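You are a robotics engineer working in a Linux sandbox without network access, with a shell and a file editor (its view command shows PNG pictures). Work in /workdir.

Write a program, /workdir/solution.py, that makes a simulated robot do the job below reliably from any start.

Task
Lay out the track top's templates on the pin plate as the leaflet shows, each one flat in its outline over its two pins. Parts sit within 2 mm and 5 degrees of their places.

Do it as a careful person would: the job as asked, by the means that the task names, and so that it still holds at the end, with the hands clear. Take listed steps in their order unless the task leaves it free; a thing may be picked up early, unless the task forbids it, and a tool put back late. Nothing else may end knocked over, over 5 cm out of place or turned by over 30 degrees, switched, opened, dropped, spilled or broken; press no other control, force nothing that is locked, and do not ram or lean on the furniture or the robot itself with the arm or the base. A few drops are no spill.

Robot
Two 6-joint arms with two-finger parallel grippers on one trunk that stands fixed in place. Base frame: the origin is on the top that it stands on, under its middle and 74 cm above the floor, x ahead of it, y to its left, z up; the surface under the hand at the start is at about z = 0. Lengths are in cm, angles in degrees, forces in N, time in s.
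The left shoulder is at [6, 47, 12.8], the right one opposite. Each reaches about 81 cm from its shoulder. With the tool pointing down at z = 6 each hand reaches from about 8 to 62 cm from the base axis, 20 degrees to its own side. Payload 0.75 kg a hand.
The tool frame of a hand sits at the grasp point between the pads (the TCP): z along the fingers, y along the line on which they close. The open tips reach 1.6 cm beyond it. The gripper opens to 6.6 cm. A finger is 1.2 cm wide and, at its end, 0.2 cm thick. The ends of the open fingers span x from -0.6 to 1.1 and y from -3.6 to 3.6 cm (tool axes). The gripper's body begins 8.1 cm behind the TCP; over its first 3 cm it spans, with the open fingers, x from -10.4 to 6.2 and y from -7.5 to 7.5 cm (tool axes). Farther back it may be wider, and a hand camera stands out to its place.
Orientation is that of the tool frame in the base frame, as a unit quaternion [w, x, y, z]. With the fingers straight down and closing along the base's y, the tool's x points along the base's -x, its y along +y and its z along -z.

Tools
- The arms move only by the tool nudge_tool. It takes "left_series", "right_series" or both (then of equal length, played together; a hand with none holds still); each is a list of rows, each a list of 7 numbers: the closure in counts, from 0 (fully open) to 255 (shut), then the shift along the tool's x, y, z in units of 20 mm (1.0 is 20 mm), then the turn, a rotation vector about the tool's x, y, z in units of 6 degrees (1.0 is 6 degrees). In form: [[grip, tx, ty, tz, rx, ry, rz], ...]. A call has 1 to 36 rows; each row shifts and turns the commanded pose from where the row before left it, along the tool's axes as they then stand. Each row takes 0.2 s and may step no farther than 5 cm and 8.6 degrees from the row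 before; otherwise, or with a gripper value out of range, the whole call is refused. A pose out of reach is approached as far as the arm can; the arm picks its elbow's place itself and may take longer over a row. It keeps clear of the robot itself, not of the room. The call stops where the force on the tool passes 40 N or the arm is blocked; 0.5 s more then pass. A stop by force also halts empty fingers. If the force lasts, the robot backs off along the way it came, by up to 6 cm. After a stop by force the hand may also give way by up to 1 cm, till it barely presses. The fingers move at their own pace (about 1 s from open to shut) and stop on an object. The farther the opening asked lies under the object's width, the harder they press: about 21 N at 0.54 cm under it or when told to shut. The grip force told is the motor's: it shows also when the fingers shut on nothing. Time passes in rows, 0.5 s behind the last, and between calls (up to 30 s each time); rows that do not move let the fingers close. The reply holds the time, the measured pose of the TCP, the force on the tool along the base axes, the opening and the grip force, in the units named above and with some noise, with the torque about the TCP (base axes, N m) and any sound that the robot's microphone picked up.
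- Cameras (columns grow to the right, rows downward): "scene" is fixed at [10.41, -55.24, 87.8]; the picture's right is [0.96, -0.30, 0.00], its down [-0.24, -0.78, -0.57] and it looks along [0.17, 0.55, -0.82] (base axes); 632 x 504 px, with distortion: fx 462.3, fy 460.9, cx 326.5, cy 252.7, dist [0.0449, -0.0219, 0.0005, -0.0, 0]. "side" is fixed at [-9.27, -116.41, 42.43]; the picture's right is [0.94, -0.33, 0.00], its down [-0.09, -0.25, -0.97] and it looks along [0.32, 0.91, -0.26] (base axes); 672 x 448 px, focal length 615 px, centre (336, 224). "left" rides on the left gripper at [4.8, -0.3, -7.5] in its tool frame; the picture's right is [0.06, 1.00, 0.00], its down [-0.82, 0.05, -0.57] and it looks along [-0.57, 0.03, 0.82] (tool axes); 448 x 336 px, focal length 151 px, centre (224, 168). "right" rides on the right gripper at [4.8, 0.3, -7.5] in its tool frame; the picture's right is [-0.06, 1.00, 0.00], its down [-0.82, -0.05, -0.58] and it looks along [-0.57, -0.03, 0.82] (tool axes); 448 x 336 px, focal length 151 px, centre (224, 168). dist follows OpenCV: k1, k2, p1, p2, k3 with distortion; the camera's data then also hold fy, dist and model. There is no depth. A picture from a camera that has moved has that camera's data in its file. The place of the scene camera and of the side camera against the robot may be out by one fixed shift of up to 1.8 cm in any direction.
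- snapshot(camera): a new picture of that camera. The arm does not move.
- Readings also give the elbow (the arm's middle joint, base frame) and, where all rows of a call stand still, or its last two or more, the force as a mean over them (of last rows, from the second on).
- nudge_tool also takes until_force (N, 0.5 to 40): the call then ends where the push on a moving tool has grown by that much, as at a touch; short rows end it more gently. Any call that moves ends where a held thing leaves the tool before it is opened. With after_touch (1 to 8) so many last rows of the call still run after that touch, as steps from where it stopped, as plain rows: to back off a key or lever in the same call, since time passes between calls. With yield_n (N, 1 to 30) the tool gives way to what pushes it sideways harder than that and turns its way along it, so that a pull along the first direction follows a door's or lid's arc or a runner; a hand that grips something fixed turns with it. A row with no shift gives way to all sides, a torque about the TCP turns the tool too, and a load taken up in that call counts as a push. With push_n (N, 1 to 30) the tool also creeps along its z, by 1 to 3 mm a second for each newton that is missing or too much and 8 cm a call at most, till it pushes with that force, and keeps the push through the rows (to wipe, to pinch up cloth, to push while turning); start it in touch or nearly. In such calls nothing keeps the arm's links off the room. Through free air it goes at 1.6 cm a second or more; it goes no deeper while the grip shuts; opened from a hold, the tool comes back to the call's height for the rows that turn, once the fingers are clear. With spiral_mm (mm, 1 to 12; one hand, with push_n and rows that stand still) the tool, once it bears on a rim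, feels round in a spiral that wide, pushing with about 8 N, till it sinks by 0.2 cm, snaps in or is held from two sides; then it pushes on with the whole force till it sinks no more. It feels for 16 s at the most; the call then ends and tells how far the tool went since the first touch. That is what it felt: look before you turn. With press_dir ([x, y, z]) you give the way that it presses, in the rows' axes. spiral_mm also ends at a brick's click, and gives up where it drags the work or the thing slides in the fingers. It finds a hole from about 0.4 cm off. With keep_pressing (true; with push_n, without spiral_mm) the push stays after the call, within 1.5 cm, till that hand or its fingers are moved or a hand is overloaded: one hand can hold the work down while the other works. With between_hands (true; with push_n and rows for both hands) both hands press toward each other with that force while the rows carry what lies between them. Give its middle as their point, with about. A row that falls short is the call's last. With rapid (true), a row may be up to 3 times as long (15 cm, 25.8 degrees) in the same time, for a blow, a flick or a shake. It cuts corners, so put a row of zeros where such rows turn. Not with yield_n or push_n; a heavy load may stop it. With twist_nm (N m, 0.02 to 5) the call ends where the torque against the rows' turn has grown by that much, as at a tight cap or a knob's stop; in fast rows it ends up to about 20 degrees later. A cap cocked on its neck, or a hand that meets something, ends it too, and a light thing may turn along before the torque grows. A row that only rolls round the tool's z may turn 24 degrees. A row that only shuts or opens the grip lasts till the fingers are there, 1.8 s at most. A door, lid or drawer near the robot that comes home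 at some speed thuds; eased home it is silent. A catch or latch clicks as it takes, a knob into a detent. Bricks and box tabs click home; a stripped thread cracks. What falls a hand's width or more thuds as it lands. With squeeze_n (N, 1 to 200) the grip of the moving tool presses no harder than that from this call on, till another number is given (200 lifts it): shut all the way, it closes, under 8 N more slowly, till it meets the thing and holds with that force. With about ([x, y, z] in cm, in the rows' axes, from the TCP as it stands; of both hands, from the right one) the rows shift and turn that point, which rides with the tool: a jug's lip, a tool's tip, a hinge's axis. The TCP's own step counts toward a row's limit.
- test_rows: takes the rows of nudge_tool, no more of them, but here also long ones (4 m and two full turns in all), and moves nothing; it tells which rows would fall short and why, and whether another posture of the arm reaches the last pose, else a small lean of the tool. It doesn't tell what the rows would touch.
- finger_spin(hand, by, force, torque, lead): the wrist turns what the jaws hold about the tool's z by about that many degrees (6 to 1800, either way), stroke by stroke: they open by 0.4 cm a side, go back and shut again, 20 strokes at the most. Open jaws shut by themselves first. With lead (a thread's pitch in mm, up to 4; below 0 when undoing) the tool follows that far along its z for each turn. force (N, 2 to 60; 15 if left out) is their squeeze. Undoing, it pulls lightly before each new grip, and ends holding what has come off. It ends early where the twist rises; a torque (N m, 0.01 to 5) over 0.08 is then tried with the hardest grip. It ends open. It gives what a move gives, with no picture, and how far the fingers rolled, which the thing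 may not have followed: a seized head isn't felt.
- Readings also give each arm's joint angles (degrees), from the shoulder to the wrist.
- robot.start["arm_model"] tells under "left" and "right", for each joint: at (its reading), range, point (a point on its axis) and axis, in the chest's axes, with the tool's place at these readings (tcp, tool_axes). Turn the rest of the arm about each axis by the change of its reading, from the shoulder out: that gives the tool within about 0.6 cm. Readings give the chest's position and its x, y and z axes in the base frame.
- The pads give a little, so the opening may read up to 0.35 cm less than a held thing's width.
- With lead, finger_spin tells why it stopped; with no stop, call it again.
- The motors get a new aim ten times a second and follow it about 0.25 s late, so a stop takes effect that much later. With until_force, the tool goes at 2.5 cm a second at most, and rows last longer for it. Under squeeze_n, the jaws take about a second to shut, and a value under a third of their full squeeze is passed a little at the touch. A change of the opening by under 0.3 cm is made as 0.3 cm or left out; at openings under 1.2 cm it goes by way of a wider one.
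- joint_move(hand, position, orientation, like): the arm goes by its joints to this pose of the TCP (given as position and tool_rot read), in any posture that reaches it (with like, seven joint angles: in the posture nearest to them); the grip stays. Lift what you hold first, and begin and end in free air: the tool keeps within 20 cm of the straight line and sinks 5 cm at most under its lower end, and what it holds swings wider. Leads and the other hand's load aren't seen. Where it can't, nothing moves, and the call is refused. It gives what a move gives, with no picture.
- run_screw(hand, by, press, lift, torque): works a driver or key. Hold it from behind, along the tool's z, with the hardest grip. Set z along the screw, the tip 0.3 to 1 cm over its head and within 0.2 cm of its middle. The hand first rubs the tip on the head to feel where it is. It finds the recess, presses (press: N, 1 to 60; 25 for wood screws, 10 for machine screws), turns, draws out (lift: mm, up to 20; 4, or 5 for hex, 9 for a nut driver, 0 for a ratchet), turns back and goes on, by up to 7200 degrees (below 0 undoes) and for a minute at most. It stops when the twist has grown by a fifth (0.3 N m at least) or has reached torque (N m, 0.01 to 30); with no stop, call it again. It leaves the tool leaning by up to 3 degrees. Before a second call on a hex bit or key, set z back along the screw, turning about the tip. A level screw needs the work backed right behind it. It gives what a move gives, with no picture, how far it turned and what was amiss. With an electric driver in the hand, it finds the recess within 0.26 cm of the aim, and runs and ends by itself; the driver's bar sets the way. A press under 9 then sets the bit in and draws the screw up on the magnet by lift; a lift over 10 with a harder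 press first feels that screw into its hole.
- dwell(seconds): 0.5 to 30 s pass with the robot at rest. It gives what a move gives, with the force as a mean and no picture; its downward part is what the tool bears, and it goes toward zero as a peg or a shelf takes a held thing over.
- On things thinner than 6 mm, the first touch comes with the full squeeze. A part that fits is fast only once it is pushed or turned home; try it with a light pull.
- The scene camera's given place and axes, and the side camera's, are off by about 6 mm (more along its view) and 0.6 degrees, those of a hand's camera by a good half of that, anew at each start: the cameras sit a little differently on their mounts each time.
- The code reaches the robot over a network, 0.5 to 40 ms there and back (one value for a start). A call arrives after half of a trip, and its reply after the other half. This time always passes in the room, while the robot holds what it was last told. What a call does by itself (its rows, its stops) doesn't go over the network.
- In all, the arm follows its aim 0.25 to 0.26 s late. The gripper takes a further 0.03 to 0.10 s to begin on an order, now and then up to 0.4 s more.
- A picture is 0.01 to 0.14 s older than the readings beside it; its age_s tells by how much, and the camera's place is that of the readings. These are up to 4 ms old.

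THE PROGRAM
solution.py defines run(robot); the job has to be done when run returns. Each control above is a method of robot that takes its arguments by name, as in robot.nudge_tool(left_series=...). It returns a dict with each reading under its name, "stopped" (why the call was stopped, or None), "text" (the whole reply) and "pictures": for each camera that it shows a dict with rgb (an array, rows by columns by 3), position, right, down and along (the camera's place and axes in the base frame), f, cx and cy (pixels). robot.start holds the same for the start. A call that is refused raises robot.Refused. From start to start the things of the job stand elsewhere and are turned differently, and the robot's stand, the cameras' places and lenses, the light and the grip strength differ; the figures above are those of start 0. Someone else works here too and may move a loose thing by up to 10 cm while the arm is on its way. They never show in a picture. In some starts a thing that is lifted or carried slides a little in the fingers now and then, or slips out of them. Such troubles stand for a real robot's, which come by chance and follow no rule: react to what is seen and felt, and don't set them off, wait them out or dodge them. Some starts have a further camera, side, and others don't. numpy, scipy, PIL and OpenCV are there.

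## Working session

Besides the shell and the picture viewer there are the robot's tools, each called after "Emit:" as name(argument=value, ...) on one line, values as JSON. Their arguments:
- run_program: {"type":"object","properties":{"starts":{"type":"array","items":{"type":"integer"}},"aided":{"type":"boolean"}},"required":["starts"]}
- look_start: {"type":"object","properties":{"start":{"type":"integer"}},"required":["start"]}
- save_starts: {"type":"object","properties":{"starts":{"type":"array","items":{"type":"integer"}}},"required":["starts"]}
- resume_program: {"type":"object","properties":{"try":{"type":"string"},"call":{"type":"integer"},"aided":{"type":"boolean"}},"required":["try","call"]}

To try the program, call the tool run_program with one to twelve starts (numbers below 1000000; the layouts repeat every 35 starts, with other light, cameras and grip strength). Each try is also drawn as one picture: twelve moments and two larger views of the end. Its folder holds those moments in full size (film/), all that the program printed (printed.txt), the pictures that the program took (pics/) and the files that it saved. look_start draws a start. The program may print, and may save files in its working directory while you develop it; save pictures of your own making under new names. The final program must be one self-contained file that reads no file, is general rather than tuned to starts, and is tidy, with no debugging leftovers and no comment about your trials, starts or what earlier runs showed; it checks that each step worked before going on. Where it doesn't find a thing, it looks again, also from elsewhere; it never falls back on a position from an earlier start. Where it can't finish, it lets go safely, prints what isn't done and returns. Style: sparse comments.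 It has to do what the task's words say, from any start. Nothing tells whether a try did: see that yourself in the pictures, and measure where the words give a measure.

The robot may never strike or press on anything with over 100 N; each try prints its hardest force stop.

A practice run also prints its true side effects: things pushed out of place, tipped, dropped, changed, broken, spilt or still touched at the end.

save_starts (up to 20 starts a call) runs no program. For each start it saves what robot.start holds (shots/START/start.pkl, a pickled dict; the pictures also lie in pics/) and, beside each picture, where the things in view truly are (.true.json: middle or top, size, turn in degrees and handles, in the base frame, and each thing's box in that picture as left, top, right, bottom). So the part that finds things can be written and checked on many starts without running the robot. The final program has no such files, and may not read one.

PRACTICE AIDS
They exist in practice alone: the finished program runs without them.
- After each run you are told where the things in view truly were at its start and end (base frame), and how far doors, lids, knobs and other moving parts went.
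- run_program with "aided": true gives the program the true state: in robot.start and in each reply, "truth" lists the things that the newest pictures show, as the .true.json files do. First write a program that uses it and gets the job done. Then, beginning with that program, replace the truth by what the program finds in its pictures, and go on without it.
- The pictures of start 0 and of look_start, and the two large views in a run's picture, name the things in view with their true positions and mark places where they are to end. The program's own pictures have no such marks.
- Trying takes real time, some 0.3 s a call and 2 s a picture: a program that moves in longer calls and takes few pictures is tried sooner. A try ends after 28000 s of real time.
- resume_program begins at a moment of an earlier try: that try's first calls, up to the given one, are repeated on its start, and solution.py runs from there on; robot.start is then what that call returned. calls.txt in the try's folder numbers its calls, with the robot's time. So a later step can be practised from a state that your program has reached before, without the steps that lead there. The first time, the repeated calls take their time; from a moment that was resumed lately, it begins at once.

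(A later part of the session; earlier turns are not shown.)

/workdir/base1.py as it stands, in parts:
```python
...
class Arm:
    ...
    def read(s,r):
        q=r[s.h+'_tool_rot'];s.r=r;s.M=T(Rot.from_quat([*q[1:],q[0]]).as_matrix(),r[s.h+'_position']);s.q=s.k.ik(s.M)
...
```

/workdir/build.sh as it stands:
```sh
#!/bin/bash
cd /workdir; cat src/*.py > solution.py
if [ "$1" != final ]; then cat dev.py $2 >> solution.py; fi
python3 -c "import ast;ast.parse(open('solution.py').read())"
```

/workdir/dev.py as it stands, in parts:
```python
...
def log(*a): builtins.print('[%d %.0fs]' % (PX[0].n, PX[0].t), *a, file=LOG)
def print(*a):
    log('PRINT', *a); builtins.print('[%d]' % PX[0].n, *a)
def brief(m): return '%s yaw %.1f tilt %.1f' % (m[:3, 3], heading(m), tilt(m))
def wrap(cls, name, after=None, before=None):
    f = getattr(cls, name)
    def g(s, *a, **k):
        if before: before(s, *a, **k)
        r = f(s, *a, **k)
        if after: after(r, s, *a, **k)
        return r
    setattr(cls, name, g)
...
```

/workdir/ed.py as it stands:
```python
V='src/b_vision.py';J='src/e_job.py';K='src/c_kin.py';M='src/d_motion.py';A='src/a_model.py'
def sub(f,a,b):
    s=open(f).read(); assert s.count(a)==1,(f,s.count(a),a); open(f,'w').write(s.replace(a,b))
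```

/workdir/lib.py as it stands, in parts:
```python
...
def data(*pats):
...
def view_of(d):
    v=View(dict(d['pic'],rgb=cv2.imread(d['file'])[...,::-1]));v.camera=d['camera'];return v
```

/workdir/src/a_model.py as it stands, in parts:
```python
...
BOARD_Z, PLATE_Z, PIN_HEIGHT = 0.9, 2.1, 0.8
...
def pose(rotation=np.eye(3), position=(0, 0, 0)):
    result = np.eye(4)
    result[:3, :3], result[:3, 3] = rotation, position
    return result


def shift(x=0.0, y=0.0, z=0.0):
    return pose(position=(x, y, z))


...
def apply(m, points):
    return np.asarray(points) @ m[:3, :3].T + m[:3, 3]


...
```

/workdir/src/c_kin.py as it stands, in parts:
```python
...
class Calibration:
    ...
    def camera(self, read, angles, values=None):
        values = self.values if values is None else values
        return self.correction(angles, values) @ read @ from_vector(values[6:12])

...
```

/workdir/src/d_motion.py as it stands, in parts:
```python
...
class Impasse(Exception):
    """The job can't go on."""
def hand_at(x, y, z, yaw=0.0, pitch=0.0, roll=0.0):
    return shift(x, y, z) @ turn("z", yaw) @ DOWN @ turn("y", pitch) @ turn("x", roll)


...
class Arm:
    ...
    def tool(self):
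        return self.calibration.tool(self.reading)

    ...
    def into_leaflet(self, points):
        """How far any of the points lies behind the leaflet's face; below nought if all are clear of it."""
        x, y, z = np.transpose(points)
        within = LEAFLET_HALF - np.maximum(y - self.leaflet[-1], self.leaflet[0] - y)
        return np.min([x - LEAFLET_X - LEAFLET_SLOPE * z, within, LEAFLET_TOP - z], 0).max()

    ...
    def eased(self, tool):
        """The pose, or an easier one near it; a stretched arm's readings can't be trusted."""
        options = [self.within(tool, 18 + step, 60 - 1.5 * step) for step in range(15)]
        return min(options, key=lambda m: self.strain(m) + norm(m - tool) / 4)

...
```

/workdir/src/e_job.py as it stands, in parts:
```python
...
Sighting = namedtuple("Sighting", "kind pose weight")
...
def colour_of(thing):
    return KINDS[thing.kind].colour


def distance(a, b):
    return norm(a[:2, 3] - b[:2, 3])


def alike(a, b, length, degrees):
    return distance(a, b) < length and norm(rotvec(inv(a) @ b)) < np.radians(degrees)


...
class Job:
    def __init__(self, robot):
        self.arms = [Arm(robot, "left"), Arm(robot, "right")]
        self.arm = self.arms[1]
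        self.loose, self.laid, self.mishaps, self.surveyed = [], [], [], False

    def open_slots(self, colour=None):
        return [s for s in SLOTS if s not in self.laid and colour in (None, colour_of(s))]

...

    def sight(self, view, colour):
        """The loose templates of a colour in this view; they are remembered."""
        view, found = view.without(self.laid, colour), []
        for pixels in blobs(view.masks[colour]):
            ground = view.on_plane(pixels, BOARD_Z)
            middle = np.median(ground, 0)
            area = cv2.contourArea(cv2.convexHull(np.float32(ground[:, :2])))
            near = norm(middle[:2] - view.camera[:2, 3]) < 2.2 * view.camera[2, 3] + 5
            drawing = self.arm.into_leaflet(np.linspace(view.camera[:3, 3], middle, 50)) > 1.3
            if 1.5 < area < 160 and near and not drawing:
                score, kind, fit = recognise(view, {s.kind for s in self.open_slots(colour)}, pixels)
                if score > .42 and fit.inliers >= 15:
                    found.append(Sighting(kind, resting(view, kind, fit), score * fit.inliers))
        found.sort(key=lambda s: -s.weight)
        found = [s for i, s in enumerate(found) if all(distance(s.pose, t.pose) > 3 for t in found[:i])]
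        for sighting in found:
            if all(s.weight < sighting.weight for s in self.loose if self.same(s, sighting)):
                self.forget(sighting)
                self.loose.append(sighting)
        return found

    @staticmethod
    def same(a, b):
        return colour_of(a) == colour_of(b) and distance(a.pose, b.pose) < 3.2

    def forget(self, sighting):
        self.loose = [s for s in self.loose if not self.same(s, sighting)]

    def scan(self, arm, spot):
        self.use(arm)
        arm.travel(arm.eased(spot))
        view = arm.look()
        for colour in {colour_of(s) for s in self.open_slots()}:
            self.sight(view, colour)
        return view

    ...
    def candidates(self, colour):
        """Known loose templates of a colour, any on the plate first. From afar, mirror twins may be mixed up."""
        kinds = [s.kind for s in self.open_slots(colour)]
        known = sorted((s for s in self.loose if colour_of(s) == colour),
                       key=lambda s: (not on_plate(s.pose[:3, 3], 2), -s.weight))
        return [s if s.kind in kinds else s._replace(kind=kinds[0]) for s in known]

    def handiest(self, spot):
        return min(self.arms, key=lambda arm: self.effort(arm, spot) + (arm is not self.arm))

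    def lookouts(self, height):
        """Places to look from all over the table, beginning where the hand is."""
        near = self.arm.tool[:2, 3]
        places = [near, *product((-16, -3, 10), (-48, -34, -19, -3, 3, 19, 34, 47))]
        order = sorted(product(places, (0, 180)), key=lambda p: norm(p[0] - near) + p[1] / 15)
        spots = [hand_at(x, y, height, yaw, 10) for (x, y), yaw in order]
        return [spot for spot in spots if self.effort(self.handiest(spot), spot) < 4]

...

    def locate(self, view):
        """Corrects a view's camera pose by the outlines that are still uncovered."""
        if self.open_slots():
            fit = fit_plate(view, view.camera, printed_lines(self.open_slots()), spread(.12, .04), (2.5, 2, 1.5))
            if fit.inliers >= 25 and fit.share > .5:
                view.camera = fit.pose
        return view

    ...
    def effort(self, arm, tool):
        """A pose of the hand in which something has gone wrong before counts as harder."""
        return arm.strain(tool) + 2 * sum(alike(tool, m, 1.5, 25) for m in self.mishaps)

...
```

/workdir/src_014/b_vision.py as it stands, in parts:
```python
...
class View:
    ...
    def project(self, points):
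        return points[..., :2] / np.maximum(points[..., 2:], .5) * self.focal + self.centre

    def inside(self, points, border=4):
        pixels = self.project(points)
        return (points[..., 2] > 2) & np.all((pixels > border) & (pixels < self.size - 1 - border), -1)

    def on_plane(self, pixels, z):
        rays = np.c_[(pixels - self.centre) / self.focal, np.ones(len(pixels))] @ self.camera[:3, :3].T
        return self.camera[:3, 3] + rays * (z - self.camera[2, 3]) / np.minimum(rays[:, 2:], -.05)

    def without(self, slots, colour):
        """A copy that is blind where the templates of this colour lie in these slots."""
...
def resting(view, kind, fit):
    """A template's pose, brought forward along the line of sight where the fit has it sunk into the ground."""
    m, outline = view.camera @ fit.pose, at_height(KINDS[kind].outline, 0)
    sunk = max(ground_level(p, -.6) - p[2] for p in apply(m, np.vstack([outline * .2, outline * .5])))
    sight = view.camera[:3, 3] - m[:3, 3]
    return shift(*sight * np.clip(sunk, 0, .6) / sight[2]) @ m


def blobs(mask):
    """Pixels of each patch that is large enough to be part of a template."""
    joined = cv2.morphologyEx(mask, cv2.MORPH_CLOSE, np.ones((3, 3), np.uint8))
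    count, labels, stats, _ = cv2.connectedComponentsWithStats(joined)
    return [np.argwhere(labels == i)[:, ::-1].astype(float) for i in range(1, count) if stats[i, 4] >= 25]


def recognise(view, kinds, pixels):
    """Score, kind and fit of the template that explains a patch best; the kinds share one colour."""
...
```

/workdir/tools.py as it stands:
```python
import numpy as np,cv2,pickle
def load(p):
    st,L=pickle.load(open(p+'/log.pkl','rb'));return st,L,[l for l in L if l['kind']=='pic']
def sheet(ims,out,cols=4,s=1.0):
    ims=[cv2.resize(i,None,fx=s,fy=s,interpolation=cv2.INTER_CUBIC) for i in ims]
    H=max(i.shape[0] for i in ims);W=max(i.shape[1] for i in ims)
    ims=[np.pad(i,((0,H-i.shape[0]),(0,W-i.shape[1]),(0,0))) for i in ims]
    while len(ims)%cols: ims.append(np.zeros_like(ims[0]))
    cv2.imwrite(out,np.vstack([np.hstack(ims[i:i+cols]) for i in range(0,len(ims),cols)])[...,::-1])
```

View /workdir/runs/016_start118/film.png

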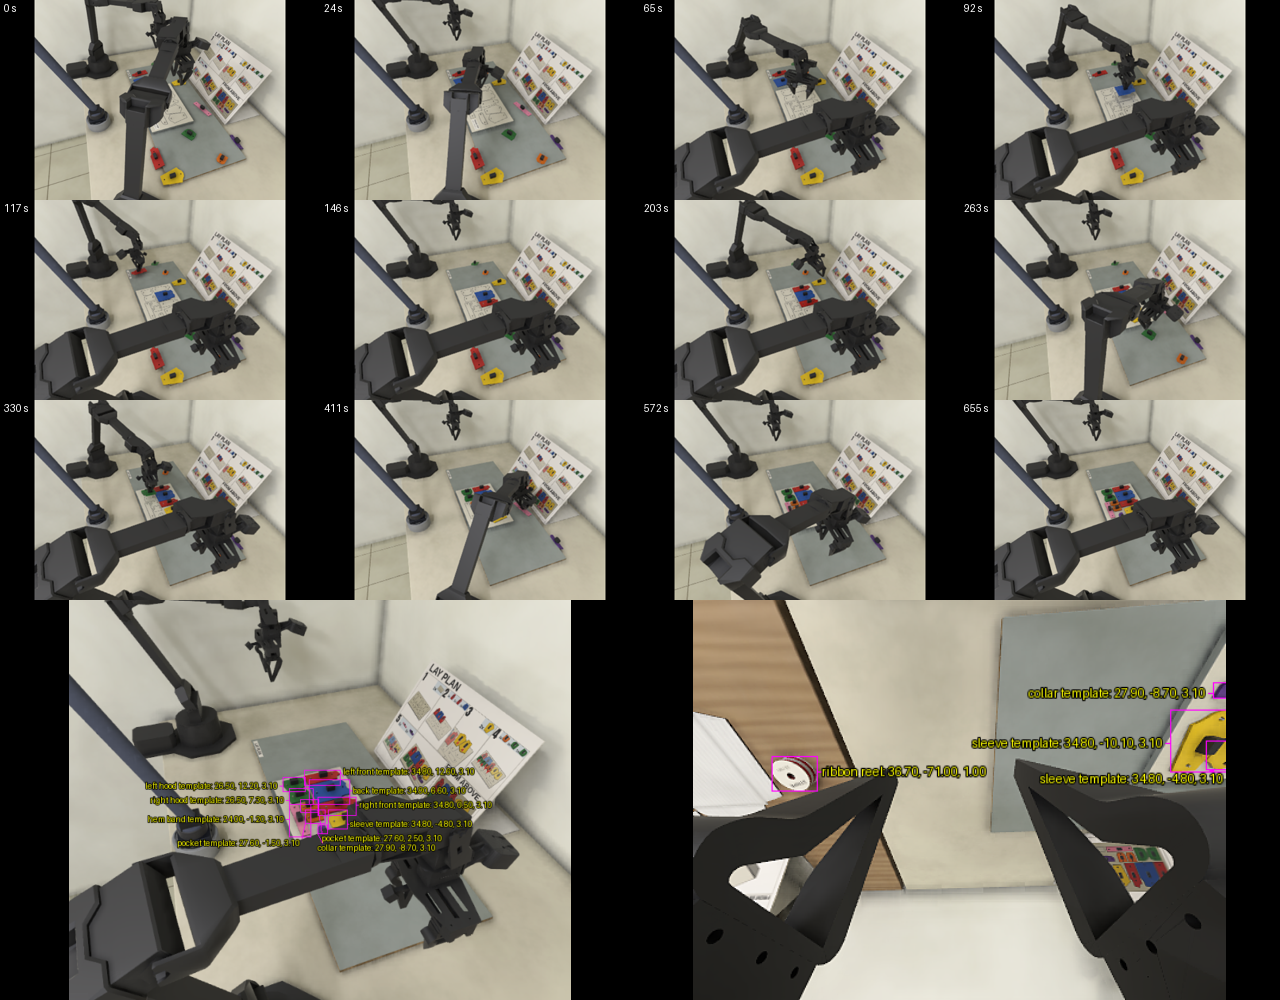

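```bash
cd /workdir && cp solution.py final_016.py; rm -rf src_016; cp -r src src_016; ls runs/016_start118; cat runs/016_start118/printed.txt; sed -n '1,4p;395,430p' runs/016_start118/calls.txt | cut -c1-120
```

```text
calls.txt
film
film.png
pics
printed.txt
solution.py
All templates lie in their outlines.
1 0.8 s joint_move
2 3.9 s nudge_tool
3 4.7 s joint_move
4 6.5 s nudge_tool
395 458.2 s snapshot
396 461.7 s nudge_tool
397 461.7 s snapshot
398 462.9 s nudge_tool
399 462.9 s snapshot
400 468.5 s nudge_tool
401 473.9 s nudge_tool
402 473.9 s snapshot
403 475.9 s nudge_tool
404 475.9 s snapshot
405 477.3 s nudge_tool
406 477.4 s snapshot
407 483.4 s nudge_tool
408 483.4 s snapshot
409 484.6 s nudge_tool
410 484.6 s snapshot
411 490.8 s nudge_tool
412 494.1 s nudge_tool
413 494.2 s snapshot
414 500.3 s nudge_tool
415 500.3 s snapshot
416 506.3 s nudge_tool
417 506.3 s snapshot
418 510.1 s nudge_tool
419 513.4 s nudge_tool
420 513.5 s snapshot
421 515.5 s nudge_tool
422 515.5 s snapshot
423 519.1 s nudge_tool
424 522.6 s nudge_tool
425 522.6 s snapshot
426 526.3 s nudge_tool
427 529.9 s nudge_tool
428 529.9 s snapshot
429 533.5 s nudge_tool
430 539.4 s nudge_tool
```

```bash
cd /workdir && ./build.sh dev
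```

```text
(no output)
```

Emit:
run_program(starts=[118,153,111], aided=true)

```text
start 118: the program ran to its end; ended at 685 s after 529 calls; force stops 0; side effects: none; picture: runs/017_start118/film.png
truly, at the start (base frame, cm): back template middle [27.4, 24.0, 1.9], turned -84.0 degrees; left front template middle [18.9, -26.1, 1.5], turned 1.0 degrees; right front template middle [27.3, 32.3, 1.9], turned 97.0 degrees; sleeve template middle [46.8, 15.9, 1.9], turned -86.0 degrees; sleeve template middle [22.2, -36.1, 1.9], turned -90.0 degrees; left hood template middle [36.3, -20.4, 1.9], turned 29.0 degrees; right hood template middle [39.8, 40.6, 1.7], turned -28.0 degrees; pocket template middle [42.6, 27.8, 1.9], turned -35.0 degrees; pocket template middle [42.8, -35.7, 1.9], turned -57.0 degrees; collar template middle [53.4, -30.3, 1.4], turned -180.0 degrees; hem band template middle [48.9, -8.1, 1.9], turned 15.0 degrees; pin plate middle [31.0, 0.5, 1.9], turned -90.0 degrees; lay plan board middle [36.2, 0.5, 0.5], turned -90.0 degrees; lay plan leaflet middle [63.7, 0.5, 13.3], turned -90.0 degrees
truly, at the end (base frame, cm): back template middle [34.8, 6.6, 3.1], turned -90.0 degrees; left front template middle [34.9, 12.6, 3.1], turned -90.0 degrees; right front template middle [34.8, 0.4, 3.1], turned -90.0 degrees; sleeve template middle [34.8, -4.8, 3.1], turned -90.0 degrees; sleeve template middle [34.8, -10.1, 3.1], turned 90.0 degrees; left hood template middle [26.5, 12.2, 3.1], turned -89.0 degrees; right hood template middle [26.5, 7.2, 3.1], turned -90.0 degrees; pocket template middle [27.6, 2.4, 3.1], turned -90.0 degrees; pocket template middle [27.6, -1.6, 3.1], turned -90.0 degrees; collar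 template middle [28.0, -8.7, 3.1], turned 180.0 degrees; hem band template middle [24.0, -1.3, 3.1], turned -180.0 degrees; ribbon reel middle [36.7, -71.0, 1.0], turned -75.0 degrees
[529] All templates lie in their outlines.

start 153: the program ran to its end; ended at 641 s after 486 calls; force stops 0; side effects: none; picture: runs/017_start153/film.png
truly, at the start (base frame, cm): back template middle [27.4, 24.0, 1.9], turned -84.0 degrees; left front template middle [18.9, -26.1, 1.5], turned 1.0 degrees; right front template middle [27.3, 32.3, 1.9], turned 97.0 degrees; sleeve template middle [46.8, 15.9, 1.9], turned -86.0 degrees; sleeve template middle [22.2, -36.1, 1.9], turned -90.0 degrees; left hood template middle [36.3, -20.4, 1.9], turned 29.0 degrees; right hood template middle [39.8, 40.6, 1.7], turned -28.0 degrees; pocket template middle [42.6, 27.8, 1.9], turned -35.0 degrees; pocket template middle [42.8, -35.7, 1.9], turned -57.0 degrees; collar template middle [53.4, -30.3, 1.4], turned -180.0 degrees; hem band template middle [48.9, -8.1, 1.9], turned 15.0 degrees; pin plate middle [31.0, 0.5, 1.9], turned -90.0 degrees; lay plan board middle [36.2, 0.5, 0.5], turned -90.0 degrees; lay plan leaflet middle [63.7, 0.5, 13.3], turned -90.0 degrees
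truly, at the end (base frame, cm): back template middle [34.8, 6.6, 3.1], turned -90.0 degrees; left front template middle [34.9, 12.6, 3.1], turned -90.0 degrees; right front template middle [34.8, 0.5, 3.1], turned -90.0 degrees; sleeve template middle [34.8, -4.8, 3.1], turned -90.0 degrees; sleeve template middle [34.8, -10.1, 3.1], turned 90.0 degrees; left hood template middle [26.5, 12.2, 3.1], turned -90.0 degrees; right hood template middle [26.5, 7.2, 3.1], turned -90.0 degrees; pocket template middle [27.6, 2.5, 3.1], turned -90.0 degrees; pocket template middle [27.7, -1.5, 3.1], turned -90.0 degrees; collar template middle [28.0, -8.7, 3.1], turned -180.0 degrees; hem band template middle [24.0, -1.2, 3.1], turned 0.0 degrees; ribbon reel middle [36.7, -71.0, 1.0], turned -75.0 degrees
[486] All templates lie in their outlines.

start 111: the program ran to its end; ended at 575 s after 451 calls; force stops 0; side effects: none; picture: runs/017_start111/film.png
truly, at the start (base frame, cm): back template middle [22.0, 24.0, 1.9], turned -38.0 degrees; left front template middle [26.8, -23.8, 1.9], turned 86.0 degrees; right front template middle [26.0, 37.0, 1.9], turned -151.0 degrees; sleeve template middle [43.4, 22.4, 1.9], turned -136.0 degrees; sleeve template middle [27.3, -37.3, 1.9], turned -2.0 degrees; left hood template middle [39.0, -21.8, 1.9], turned -80.0 degrees; right hood template middle [40.8, 38.7, 1.9], turned -31.0 degrees; pocket template middle [53.0, 35.8, 1.7], turned 58.0 degrees; pocket template middle [43.0, -39.8, 1.6], turned 164.0 degrees; collar template middle [53.5, -29.2, 1.0], turned 179.0 degrees; hem band template middle [50.2, -5.6, 1.9], turned 11.0 degrees; pin plate middle [31.0, 0.5, 1.9], turned -90.0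 degrees; lay plan board middle [36.2, 0.5, 0.5], turned -90.0 degrees; lay plan leaflet middle [63.7, 0.5, 13.3], turned -90.0 degrees
truly, at the end (base frame, cm): back template middle [34.8, 6.5, 3.1], turned -90.0 degrees; left front template middle [34.8, 12.7, 3.1], turned -90.0 degrees; right front template middle [34.8, 0.5, 3.1], turned -90.0 degrees; sleeve template middle [34.8, -4.8, 3.1], turned -90.0 degrees; sleeve template middle [34.8, -10.1, 3.1], turned 90.0 degrees; left hood template middle [26.5, 12.2, 3.1], turned -90.0 degrees; right hood template middle [26.5, 7.2, 3.1], turned -90.0 degrees; pocket template middle [27.6, 2.5, 3.1], turned -90.0 degrees; pocket template middle [27.6, -1.6, 3.1], turned -90.0 degrees; collar template middle [28.0, -8.8, 3.1], turned -180.0 degrees; hem band template middle [24.0, -1.2, 3.1], turned 0.0 degrees; ribbon reel middle [36.7, -71.0, 1.0], turned -75.0 degrees
[451] All templates lie in their outlines.
```

```bash
cd /workdir && grep -h "collar\|leaflet" runs/017_start1{18,53,11}/log.txt | cut -c1-150 | grep -v is_laid; python3 rep.py 017 | cut -c1-140; python3 - <<'E'
from lib import *
D=[d for d in data('017_start118') if d['tag']=='sight' and d['colour']=='purple']
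ims=[]
T=[t for d in D for t in d['truth'] or [] if t['name'].startswith('collar')];print(T[0])
for d in D:
    v=view_of(d);p=apply(inv(v.camera),[(22.4,-30.8,1.2)])
    if v.inside(p,10)[0] and norm(p)<50:
        u=np.int32(v.project(p)[0]);im=np.pad(np.clip(v.rgb*170,0,255).astype(np.uint8),((30,30),(30,30),(0,0)))
        im=cv2.resize(im[u[1]:u[1]+60,u[0]:u[0]+60],None,fx=4,fy=4,interpolation=cv2.INTER_CUBIC)
        cv2.putText(im,'%d %s'%(d['call'],[int(f[2]) for f in d['found']]),(4,16),0,.5,(255,0,0));ims.append(im)
sheet(ims[:28],'v/a.png',7,1)
E
```

```text
[44 79s] leaflet [-1.  1.]
[452 595s] plan collar [ 22.04 -30.74   0.87] yaw 90.5 tilt 7.5 23 -> 0.03 right gyaw 180 lean 0 collar
[455 605s] plan collar [ 21.97 -30.83   0.44] yaw 89.7 tilt 25.4 78 -> 3.08 right gyaw 90 lean 10 REST [  6.  -31.    0.9] yaw 0.0 tilt 0.0
[474 634s] plan collar [  6.  -31.    0.9] yaw 0.0 tilt 0.0 inf -> 0.00 right gyaw 0 lean 0 collar
[44 79s] leaflet [-1.  1.]
[416 560s] plan collar [ 22.09 -30.56   0.93] yaw 88.2 tilt 3.9 22 -> 0.10 right gyaw 180 lean 0 collar
[419 570s] plan collar [ 21.97 -30.85   0.43] yaw 89.7 tilt 26.0 77 -> 3.18 right gyaw 90 lean 10 REST [  6.  -31.    0.9] yaw 0.0 tilt 0.0
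[438 597s] plan collar [  6.  -31.    0.9] yaw 0.0 tilt 0.0 inf -> 0.00 right gyaw 0 lean 0 collar
[44 79s] leaflet [-1.  1.]
[406 531s] plan collar [ 22.38 -29.74   0.13] yaw 87.9 tilt 10.4 26 -> 0.20 right gyaw 180 lean 0 collar
== 017_start111 loose 10 [' [-1.  1.]'] relays 3 aims 52
    RETRY [286 366s]   l
== 017_start118 loose 10 [' [-1.  1.]'] relays 4 aims 64
    MOVED [71 107s] plan right front [-1.63 22.49  0.93] yaw -173.3 tilt 1.7 82 -> 0.00 le [-3.68, 31.66, 0.9]
    RETRY [187 238s]   l
    RETRY [379 446s]   l
== 017_start153 loose 10 [' [-1.  1.]'] relays 4 aims 48
{'name': 'collar template', 'centre': [53.4, -30.3, 1.4], 'size': [2.3, 7.6, 2.0], 'yaw': -180.0, 'tilt': 27, 'foot_top_z': [0.0, 2.8]}
```

View /workdir/v/a.png

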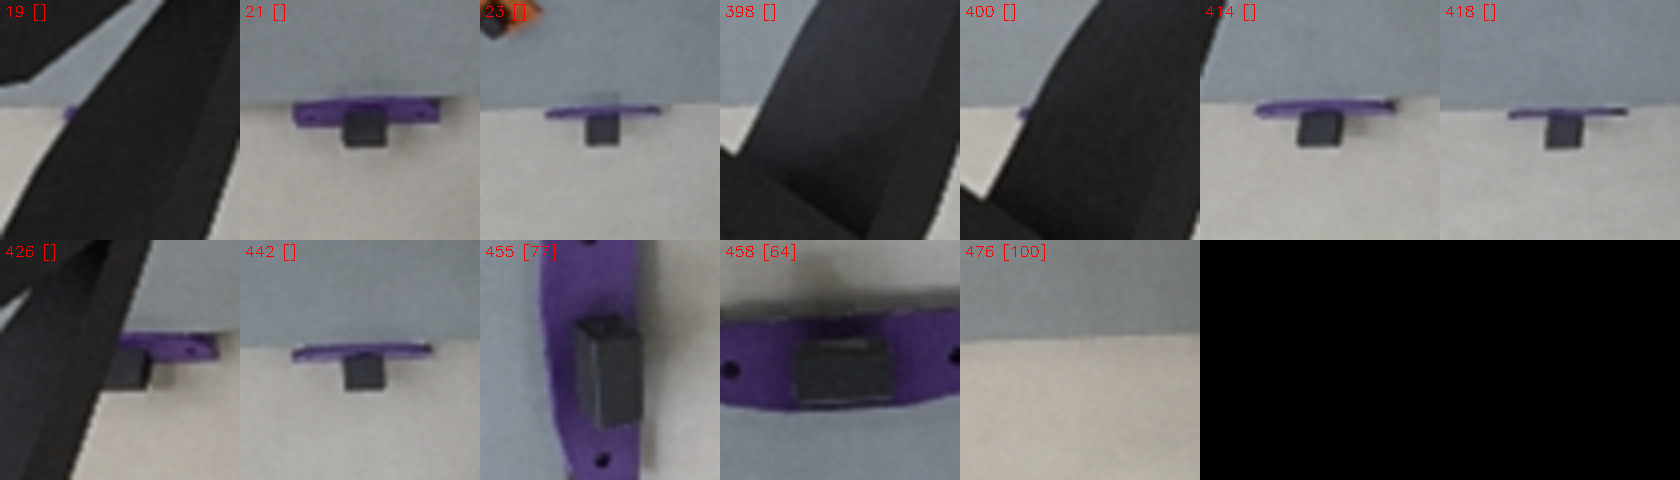

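```bash
cd /workdir && cat > e6.py <<'E'
from ed import *
s=open(J).read()
a=s.index('    def sight(self');b=s.index('    @staticmethod\n    def same')
s=s[:a]+'''    def sight(self, view, colour):
        """The loose templates of a colour in this view. They are remembered, and so are patches that fit none."""
        view, kinds, found = view.without(self.laid, colour), {s.kind for s in self.open_slots(colour)}, []
        eye = view.camera[:3, 3]
        for pixels in blobs(view.masks[colour]):
            ground = view.on_plane(pixels, BOARD_Z)
            middle = np.median(ground, 0)
            area = cv2.contourArea(cv2.convexHull(np.float32(ground[:, :2])))
            drawing = self.arm.into_leaflet(np.linspace(eye, middle, 50)) > 1.3
            if 1 < area < 160 and norm(middle[:2] - eye[:2]) < 2.2 * eye[2] + 5 and not drawing:
                score, kind, fit = recognise(view, kinds, pixels)
                if score > .42 and fit.inliers >= 15:
                    found.append(Sighting(kind, resting(view, kind, fit), score * fit.inliers))
                else:
                    self.glimpses.append(Sighting(kind, shift(*middle), 0))
        found.sort(key=lambda s: -s.weight)
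        found = [s for i, s in enumerate(found) if all(distance(s.pose, t.pose) > 3 for t in found[:i])]
        for sighting in found:
            if all(s.weight < sighting.weight for s in self.loose if same(s, sighting)):
                self.forget(sighting)
                self.loose.append(sighting)
        return found

'''+s[s.index('    def forget(self'):]
s=s.replace('self.same(','same(')
a=s.index('    def lookouts(self');b=s.index('    def locate(self')
s=s[:a]+'''    def lookouts(self, colour, height):
        """Places to look from: over each unexplained patch of the colour, and all over the table."""
        near, explained = self.arm.tool[:2, 3], list(self.loose)
        places = [near, *product((-16, -3, 10), (-48, -34, -19, -3, 3, 19, 34, 47))]
        for place, yaw in sorted(product(places, (0, 180)), key=lambda p: norm(p[0] - near) + p[1] / 15):
            for glimpse in self.glimpses[::-1]:
                if colour_of(glimpse) == colour and not any(same(glimpse, s) for s in explained):
                    explained.append(glimpse)
                    spots = [hand_at(*glimpse.pose[:2, 3], height - 4, side) for side in (0, 180, 90, 270)]
                    yield from sorted(spots, key=lambda spot: self.effort(self.handiest(spot), spot))[:2]
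            yield hand_at(*place, height, yaw, 10)

    def find(self, colour):
        """A loose template of this colour; looks around while any is missing."""
        for height in (15, 21, 13):
            for spot in self.lookouts(colour, height):
                if len(self.candidates(colour)) >= len(self.open_slots(colour)):
                    break
                arm = self.handiest(spot)
                if self.effort(arm, arm.eased(spot)) < 4:
                    self.scan(arm, spot)
            if self.candidates(colour):
                return self.candidates(colour)[0]
        raise Impasse(f"no {colour} template is found")

'''+s[b:]
open(J,'w').write(s)
sub(J,'''        self.loose = [s for s in self.loose if not same(s, sighting)]
''','''        self.loose = [s for s in self.loose if not same(s, sighting)]
        self.glimpses = [s for s in self.glimpses if not same(s, sighting)]
''')
sub(J,'''        self.loose, self.laid, self.mishaps, self.surveyed = [], [], [], False
''','''        self.loose, self.glimpses, self.laid, self.mishaps = [], [], [], []
        self.surveyed = False
''')
sub(J,'''def alike(a, b''','''def same(a, b):
    return colour_of(a) == colour_of(b) and distance(a.pose, b.pose) < 3.2


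def alike(a, b''')
E
python3 e6.py; awk 'length>120' src/*.py; cat >> dev.py <<'E'
wrap(Job, 'scan', before=lambda s, a, spot: log('scan', a.side, brief(spot)) if s.surveyed else None)
wrap(Job, 'survey', after=lambda r, s: [log('glimpse', x.kind, x.pose[:2, 3]) for x in s.glimpses if not any(same(x, l) for l in s.loose)])
E
tail -5 dev.py | cut -c1-100; ./build.sh dev
```

```text
    except Exception as e: log(traceback.format_exc()); print('CRASH', repr(e)[:200])
    finally:
        pickle.dump(REC, open('rec.pkl', 'wb')); pickle.dump(DATA, open('notes.pkl', 'wb')); open('l
wrap(Job, 'scan', before=lambda s, a, spot: log('scan', a.side, brief(spot)) if s.surveyed else None
wrap(Job, 'survey', after=lambda r, s: [log('glimpse', x.kind, x.pose[:2, 3]) for x in s.glimpses if
```

Emit:
run_program(starts=[118,111,188,146], aided=true)

```text
start 118: the program ran to its end; ended at 533 s after 474 calls; force stops 0; side effects: none; picture: runs/018_start118/film.png
truly, at the start (base frame, cm): back template middle [27.4, 24.0, 1.9], turned -84.0 degrees; left front template middle [18.9, -26.1, 1.5], turned 1.0 degrees; right front template middle [27.3, 32.3, 1.9], turned 97.0 degrees; sleeve template middle [46.8, 15.9, 1.9], turned -86.0 degrees; sleeve template middle [22.2, -36.1, 1.9], turned -90.0 degrees; left hood template middle [36.3, -20.4, 1.9], turned 29.0 degrees; right hood template middle [39.8, 40.6, 1.7], turned -28.0 degrees; pocket template middle [42.6, 27.8, 1.9], turned -35.0 degrees; pocket template middle [42.8, -35.7, 1.9], turned -57.0 degrees; collar template middle [53.4, -30.3, 1.4], turned -180.0 degrees; hem band template middle [48.9, -8.1, 1.9], turned 15.0 degrees; pin plate middle [31.0, 0.5, 1.9], turned -90.0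 degrees; lay plan board middle [36.2, 0.5, 0.5], turned -90.0 degrees; lay plan leaflet middle [63.7, 0.5, 13.3], turned -90.0 degrees
truly, at the end (base frame, cm): back template middle [34.8, 6.6, 3.1], turned -90.0 degrees; left front template middle [34.8, 12.7, 3.1], turned -90.0 degrees; right front template middle [34.8, 0.5, 3.1], turned -90.0 degrees; sleeve template middle [34.8, -4.8, 3.1], turned -90.0 degrees; sleeve template middle [34.8, -10.1, 3.1], turned 90.0 degrees; left hood template middle [26.5, 12.2, 3.1], turned -90.0 degrees; right hood template middle [26.5, 7.3, 3.1], turned -90.0 degrees; pocket template middle [27.6, 2.5, 3.1], turned -90.0 degrees; pocket template middle [27.6, -1.5, 3.1], turned -90.0 degrees; collar template middle [28.0, -8.7, 3.1], turned -180.0 degrees; hem band template middle [24.0, -1.2, 3.1], turned 180.0 degrees; ribbon reel middle [36.7, -71.0, 1.0], turned -75.0 degrees
[474] All templates lie in their outlines.

start 111: the program ran to its end; ended at 527 s after 433 calls; force stops 0; side effects: none; picture: runs/018_start111/film.png
truly, at the start (base frame, cm): back template middle [22.0, 24.0, 1.9], turned -38.0 degrees; left front template middle [26.8, -23.8, 1.9], turned 86.0 degrees; right front template middle [26.0, 37.0, 1.9], turned -151.0 degrees; sleeve template middle [43.4, 22.4, 1.9], turned -136.0 degrees; sleeve template middle [27.3, -37.3, 1.9], turned -2.0 degrees; left hood template middle [39.0, -21.8, 1.9], turned -80.0 degrees; right hood template middle [40.8, 38.7, 1.9], turned -31.0 degrees; pocket template middle [53.0, 35.8, 1.7], turned 58.0 degrees; pocket template middle [43.0, -39.8, 1.6], turned 164.0 degrees; collar template middle [53.5, -29.2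, 1.0], turned 179.0 degrees; hem band template middle [50.2, -5.6, 1.9], turned 11.0 degrees; pin plate middle [31.0, 0.5, 1.9], turned -90.0 degrees; lay plan board middle [36.2, 0.5, 0.5], turned -90.0 degrees; lay plan leaflet middle [63.7, 0.5, 13.3], turned -90.0 degrees
truly, at the end (base frame, cm): back template middle [34.8, 6.5, 3.1], turned -90.0 degrees; left front template middle [34.8, 12.7, 3.1], turned -90.0 degrees; right front template middle [34.8, 0.4, 3.1], turned -90.0 degrees; sleeve template middle [34.8, -4.9, 3.1], turned -90.0 degrees; sleeve template middle [34.8, -10.1, 3.1], turned 90.0 degrees; left hood template middle [26.5, 12.1, 3.1], turned -90.0 degrees; right hood template middle [26.5, 7.2, 3.1], turned -90.0 degrees; pocket template middle [27.6, 2.5, 3.1], turned -90.0 degrees; pocket template middle [27.7, -1.5, 3.1], turned -90.0 degrees; collar template middle [28.0, -8.7, 3.1], turned 180.0 degrees; hem band template middle [24.0, -1.3, 3.1], turned 0.0 degrees; ribbon reel middle [36.7, -71.0, 1.0], turned -75.0 degrees
[433] All templates lie in their outlines.

start 188: the program ran to its end; ended at 502 s after 412 calls; force stops 0; side effects: none; picture: runs/018_start188/film.png
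truly, at the start (base frame, cm): back template middle [27.4, 24.0, 1.9], turned -84.0 degrees; left front template middle [18.9, -26.1, 1.5], turned 1.0 degrees; right front template middle [27.3, 32.3, 1.9], turned 97.0 degrees; sleeve template middle [46.8, 15.9, 1.9], turned -86.0 degrees; sleeve template middle [22.2, -36.1, 1.9], turned -90.0 degrees; left hood template middle [36.3, -20.4, 1.9], turned 29.0 degrees; right hood template middle [39.8, 40.6, 1.7], turned -28.0 degrees; pocket template middle [42.6, 27.8, 1.9], turned -35.0 degrees; pocket template middle [42.8, -35.7, 1.9], turned -57.0 degrees; collar template middle [53.4, -30.3, 1.4], turned -180.0 degrees; hem band template middle [48.9, -8.1, 1.9], turned 15.0 degrees; pin plate middle [31.0, 0.5, 1.9], turned -90.0 degrees; lay plan board middle [36.2, 0.5, 0.5], turned -90.0 degrees; lay plan leaflet middle [63.7, 0.5, 13.3], turned -90.0 degrees
truly, at the end (base frame, cm): back template middle [34.8, 6.6, 3.1], turned -90.0 degrees; left front template middle [34.8, 12.7, 3.1], turned -90.0 degrees; right front template middle [34.8, 0.5, 3.1], turned -90.0 degrees; sleeve template middle [34.8, -4.8, 3.1], turned -90.0 degrees; sleeve template middle [34.8, -10.1, 3.1], turned 90.0 degrees; left hood template middle [26.5, 12.2, 3.1], turned -90.0 degrees; right hood template middle [26.4, 7.3, 3.1], turned -90.0 degrees; pocket template middle [27.6, 2.5, 3.1], turned -90.0 degrees; pocket template middle [27.6, -1.5, 3.1], turned -90.0 degrees; collar template middle [28.0, -8.7, 3.1], turned -180.0 degrees; hem band template middle [24.0, -1.2, 3.1], turned 0.0 degrees; ribbon reel middle [36.7, -71.0, 1.0], turned -75.0 degrees
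[412] All templates lie in their outlines.

start 146: the program ran to its end; ended at 508 s after 407 calls; force stops 0; side effects: none; picture: runs/018_start146/film.png
truly, at the start (base frame, cm): back template middle [22.0, 24.0, 1.9], turned -38.0 degrees; left front template middle [26.8, -23.8, 1.9], turned 86.0 degrees; right front template middle [26.0, 37.0, 1.9], turned -151.0 degrees; sleeve template middle [43.4, 22.4, 1.9], turned -136.0 degrees; sleeve template middle [27.3, -37.3, 1.9], turned -2.0 degrees; left hood template middle [39.0, -21.8, 1.9], turned -80.0 degrees; right hood template middle [40.8, 38.7, 1.9], turned -31.0 degrees; pocket template middle [53.0, 35.8, 1.7], turned 58.0 degrees; pocket template middle [43.0, -39.8, 1.6], turned 164.0 degrees; collar template middle [53.5, -29.2, 1.0], turned 179.0 degrees; hem band template middle [50.2, -5.6, 1.9], turned 11.0 degrees; pin plate middle [31.0, 0.5, 1.9], turned -90.0 degrees; lay plan board middle [36.2, 0.5, 0.5], turned -90.0 degrees; lay plan leaflet middle [63.7, 0.5, 13.3], turned -90.0 degrees
truly, at the end (base frame, cm): back template middle [34.8, 6.6, 3.1], turned -90.0 degrees; left front template middle [34.8, 12.7, 3.1], turned -90.0 degrees; right front template middle [34.8, 0.5, 3.1], turned -90.0 degrees; sleeve template middle [34.9, -4.8, 3.1], turned -90.0 degrees; sleeve template middle [34.8, -10.1, 3.1], turned 90.0 degrees; left hood template middle [26.5, 12.2, 3.1], turned -90.0 degrees; right hood template middle [26.5, 7.3, 3.1], turned -90.0 degrees; pocket template middle [27.6, 2.5, 3.1], turned -90.0 degrees; pocket template middle [27.7, -1.5, 3.1], turned -91.0 degrees; collar template middle [28.0, -8.7, 3.1], turned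 180.0 degrees; hem band template middle [24.0, -1.2, 3.1], turned 0.0 degrees; ribbon reel middle [36.7, -71.0, 1.0], turned -75.0 degrees
[280] the pocket is not where it was
[407] All templates lie in their outlines.
```

```bash
cd /workdir && grep  "scan\|glimpse\|plan collar" runs/018_start*/log.txt | cut -c10-150; python3 rep.py 018 | cut -c1-140; sed -n '/^\[27[5-9] /p;/^\[28[0-9] /p' runs/018_start146/log.txt | cut -c1-150; grep -B9 -A3 "lineup" runs/018_start118/log.txt | awk '/picked/{n=0} /lineup/{n++; if(n>1)print}' 
```

```text
start111/log.txt:[44 79s] glimpse sleeve [ 9.56 24.11]
start111/log.txt:[377 475s] plan collar [ 22.42 -29.79   0.17] yaw 90.8 tilt 11.1 44 -> 0.13 right gyaw 180 lean 0 collar
start118/log.txt:[44 79s] glimpse collar [ 21.83 -30.47]
start118/log.txt:[44 79s] glimpse hem band [-12.07 -29.22]
start118/log.txt:[44 79s] glimpse collar [ 21.59 -30.63]
start118/log.txt:[44 79s] glimpse sleeve [12.1  13.94]
start118/log.txt:[414 462s] scan right [ 21.59 -30.63  11.  ] yaw -0.0 tilt 0.0
start118/log.txt:[416 466s] plan collar [ 21.97 -30.81   0.36] yaw 90.0 tilt 22.6 81 -> 1.04 right gyaw 180 lean 0 collar
start146/log.txt:[44 78s] glimpse hem band [20.34 -9.33]
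start146/log.txt:[282 368s] scan right [ 13.22 -40.13  11.  ] yaw 180.0 tilt 0.0
start146/log.txt:[361 450s] plan collar [ 22.44 -29.82   0.18] yaw 91.3 tilt 9.7 40 -> 0.07 right gyaw 180 lean 0 collar
start188/log.txt:[44 80s] glimpse sleeve [17.97 18.36]
start188/log.txt:[44 80s] glimpse collar [ 21.71 -30.74]
start188/log.txt:[44 80s] glimpse collar [ 21.61 -30.42]
start188/log.txt:[44 80s] glimpse hem band [-11.94 -29.14]
start188/log.txt:[44 80s] glimpse collar [ 21.67 -28.55]
start188/log.txt:[44 80s] glimpse left front [-11.24 -23.14]
start188/log.txt:[44 80s] glimpse hem band [16.34 -4.9 ]
start188/log.txt:[359 434s] scan right [ 21.67 -28.55  11.  ] yaw -0.0 tilt 0.0
start188/log.txt:[361 438s] plan collar [ 21.94 -30.78   0.43] yaw 90.3 tilt 22.8 81 -> 1.10 right gyaw 180 lean 10 collar
start188/log.txt:[364 449s] plan collar [ 29.03 -37.1    0.08] yaw 104.4 tilt 2.9 20 -> 0.07 right gyaw 0 lean 0 collar
== 018_start111 loose 11 [' [-1.  1.]'] relays 3 aims 54
    RETRY [399 499s]   l
== 018_start118 loose 10 [' [-1.  1.]'] relays 3 aims 75
    RETRY [347 396s]   l
== 018_start146 loose 11 [' [-1.  1.]'] relays 3 aims 40
    [176 238s]   aim z 2.90 miss 0.42 slid 0.45 0.8 fit 56 0.93 0.81 [ 0.01  0.02 -0.45] [-0.  -0.8  0.3]
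    [280 366s] PRINT the pocket is not where it was
== 018_start188 loose 10 [' [-1.  1.]'] relays 3 aims 45
    MOVED [364 449s] plan collar [ 29.03 -37.1    0.08] yaw 104.4 tilt 2.9 20 -> 0.07 righ [21.94, -30.78, 0.43]
[277 355s] is_laid first pocket True [-0.03  0.04  0.01] [-0.1 -0.4 -0.2] 82 1.00 r 0.86 0.65
[277 355s] plan pocket [ 12.48 -40.32   0.24] yaw 162.6 tilt 12.6 26 -> 0.08 right gyaw 0 lean 0 second pocket
[280 366s] PRINT the pocket is not where it was
[280 366s] RECOVER right 6.59 [ 13.64 -41.49   7.48] yaw -17.2 tilt 12.4
[282 368s] scan right [ 13.22 -40.13  11.  ] yaw 180.0 tilt 0.0
[284 373s] plan pocket [ 11.96 -40.17   0.41] yaw -106.5 tilt 14.0 72 -> 0.10 right gyaw 0 lean 0 second pocket
[347 396s]   lineup
```

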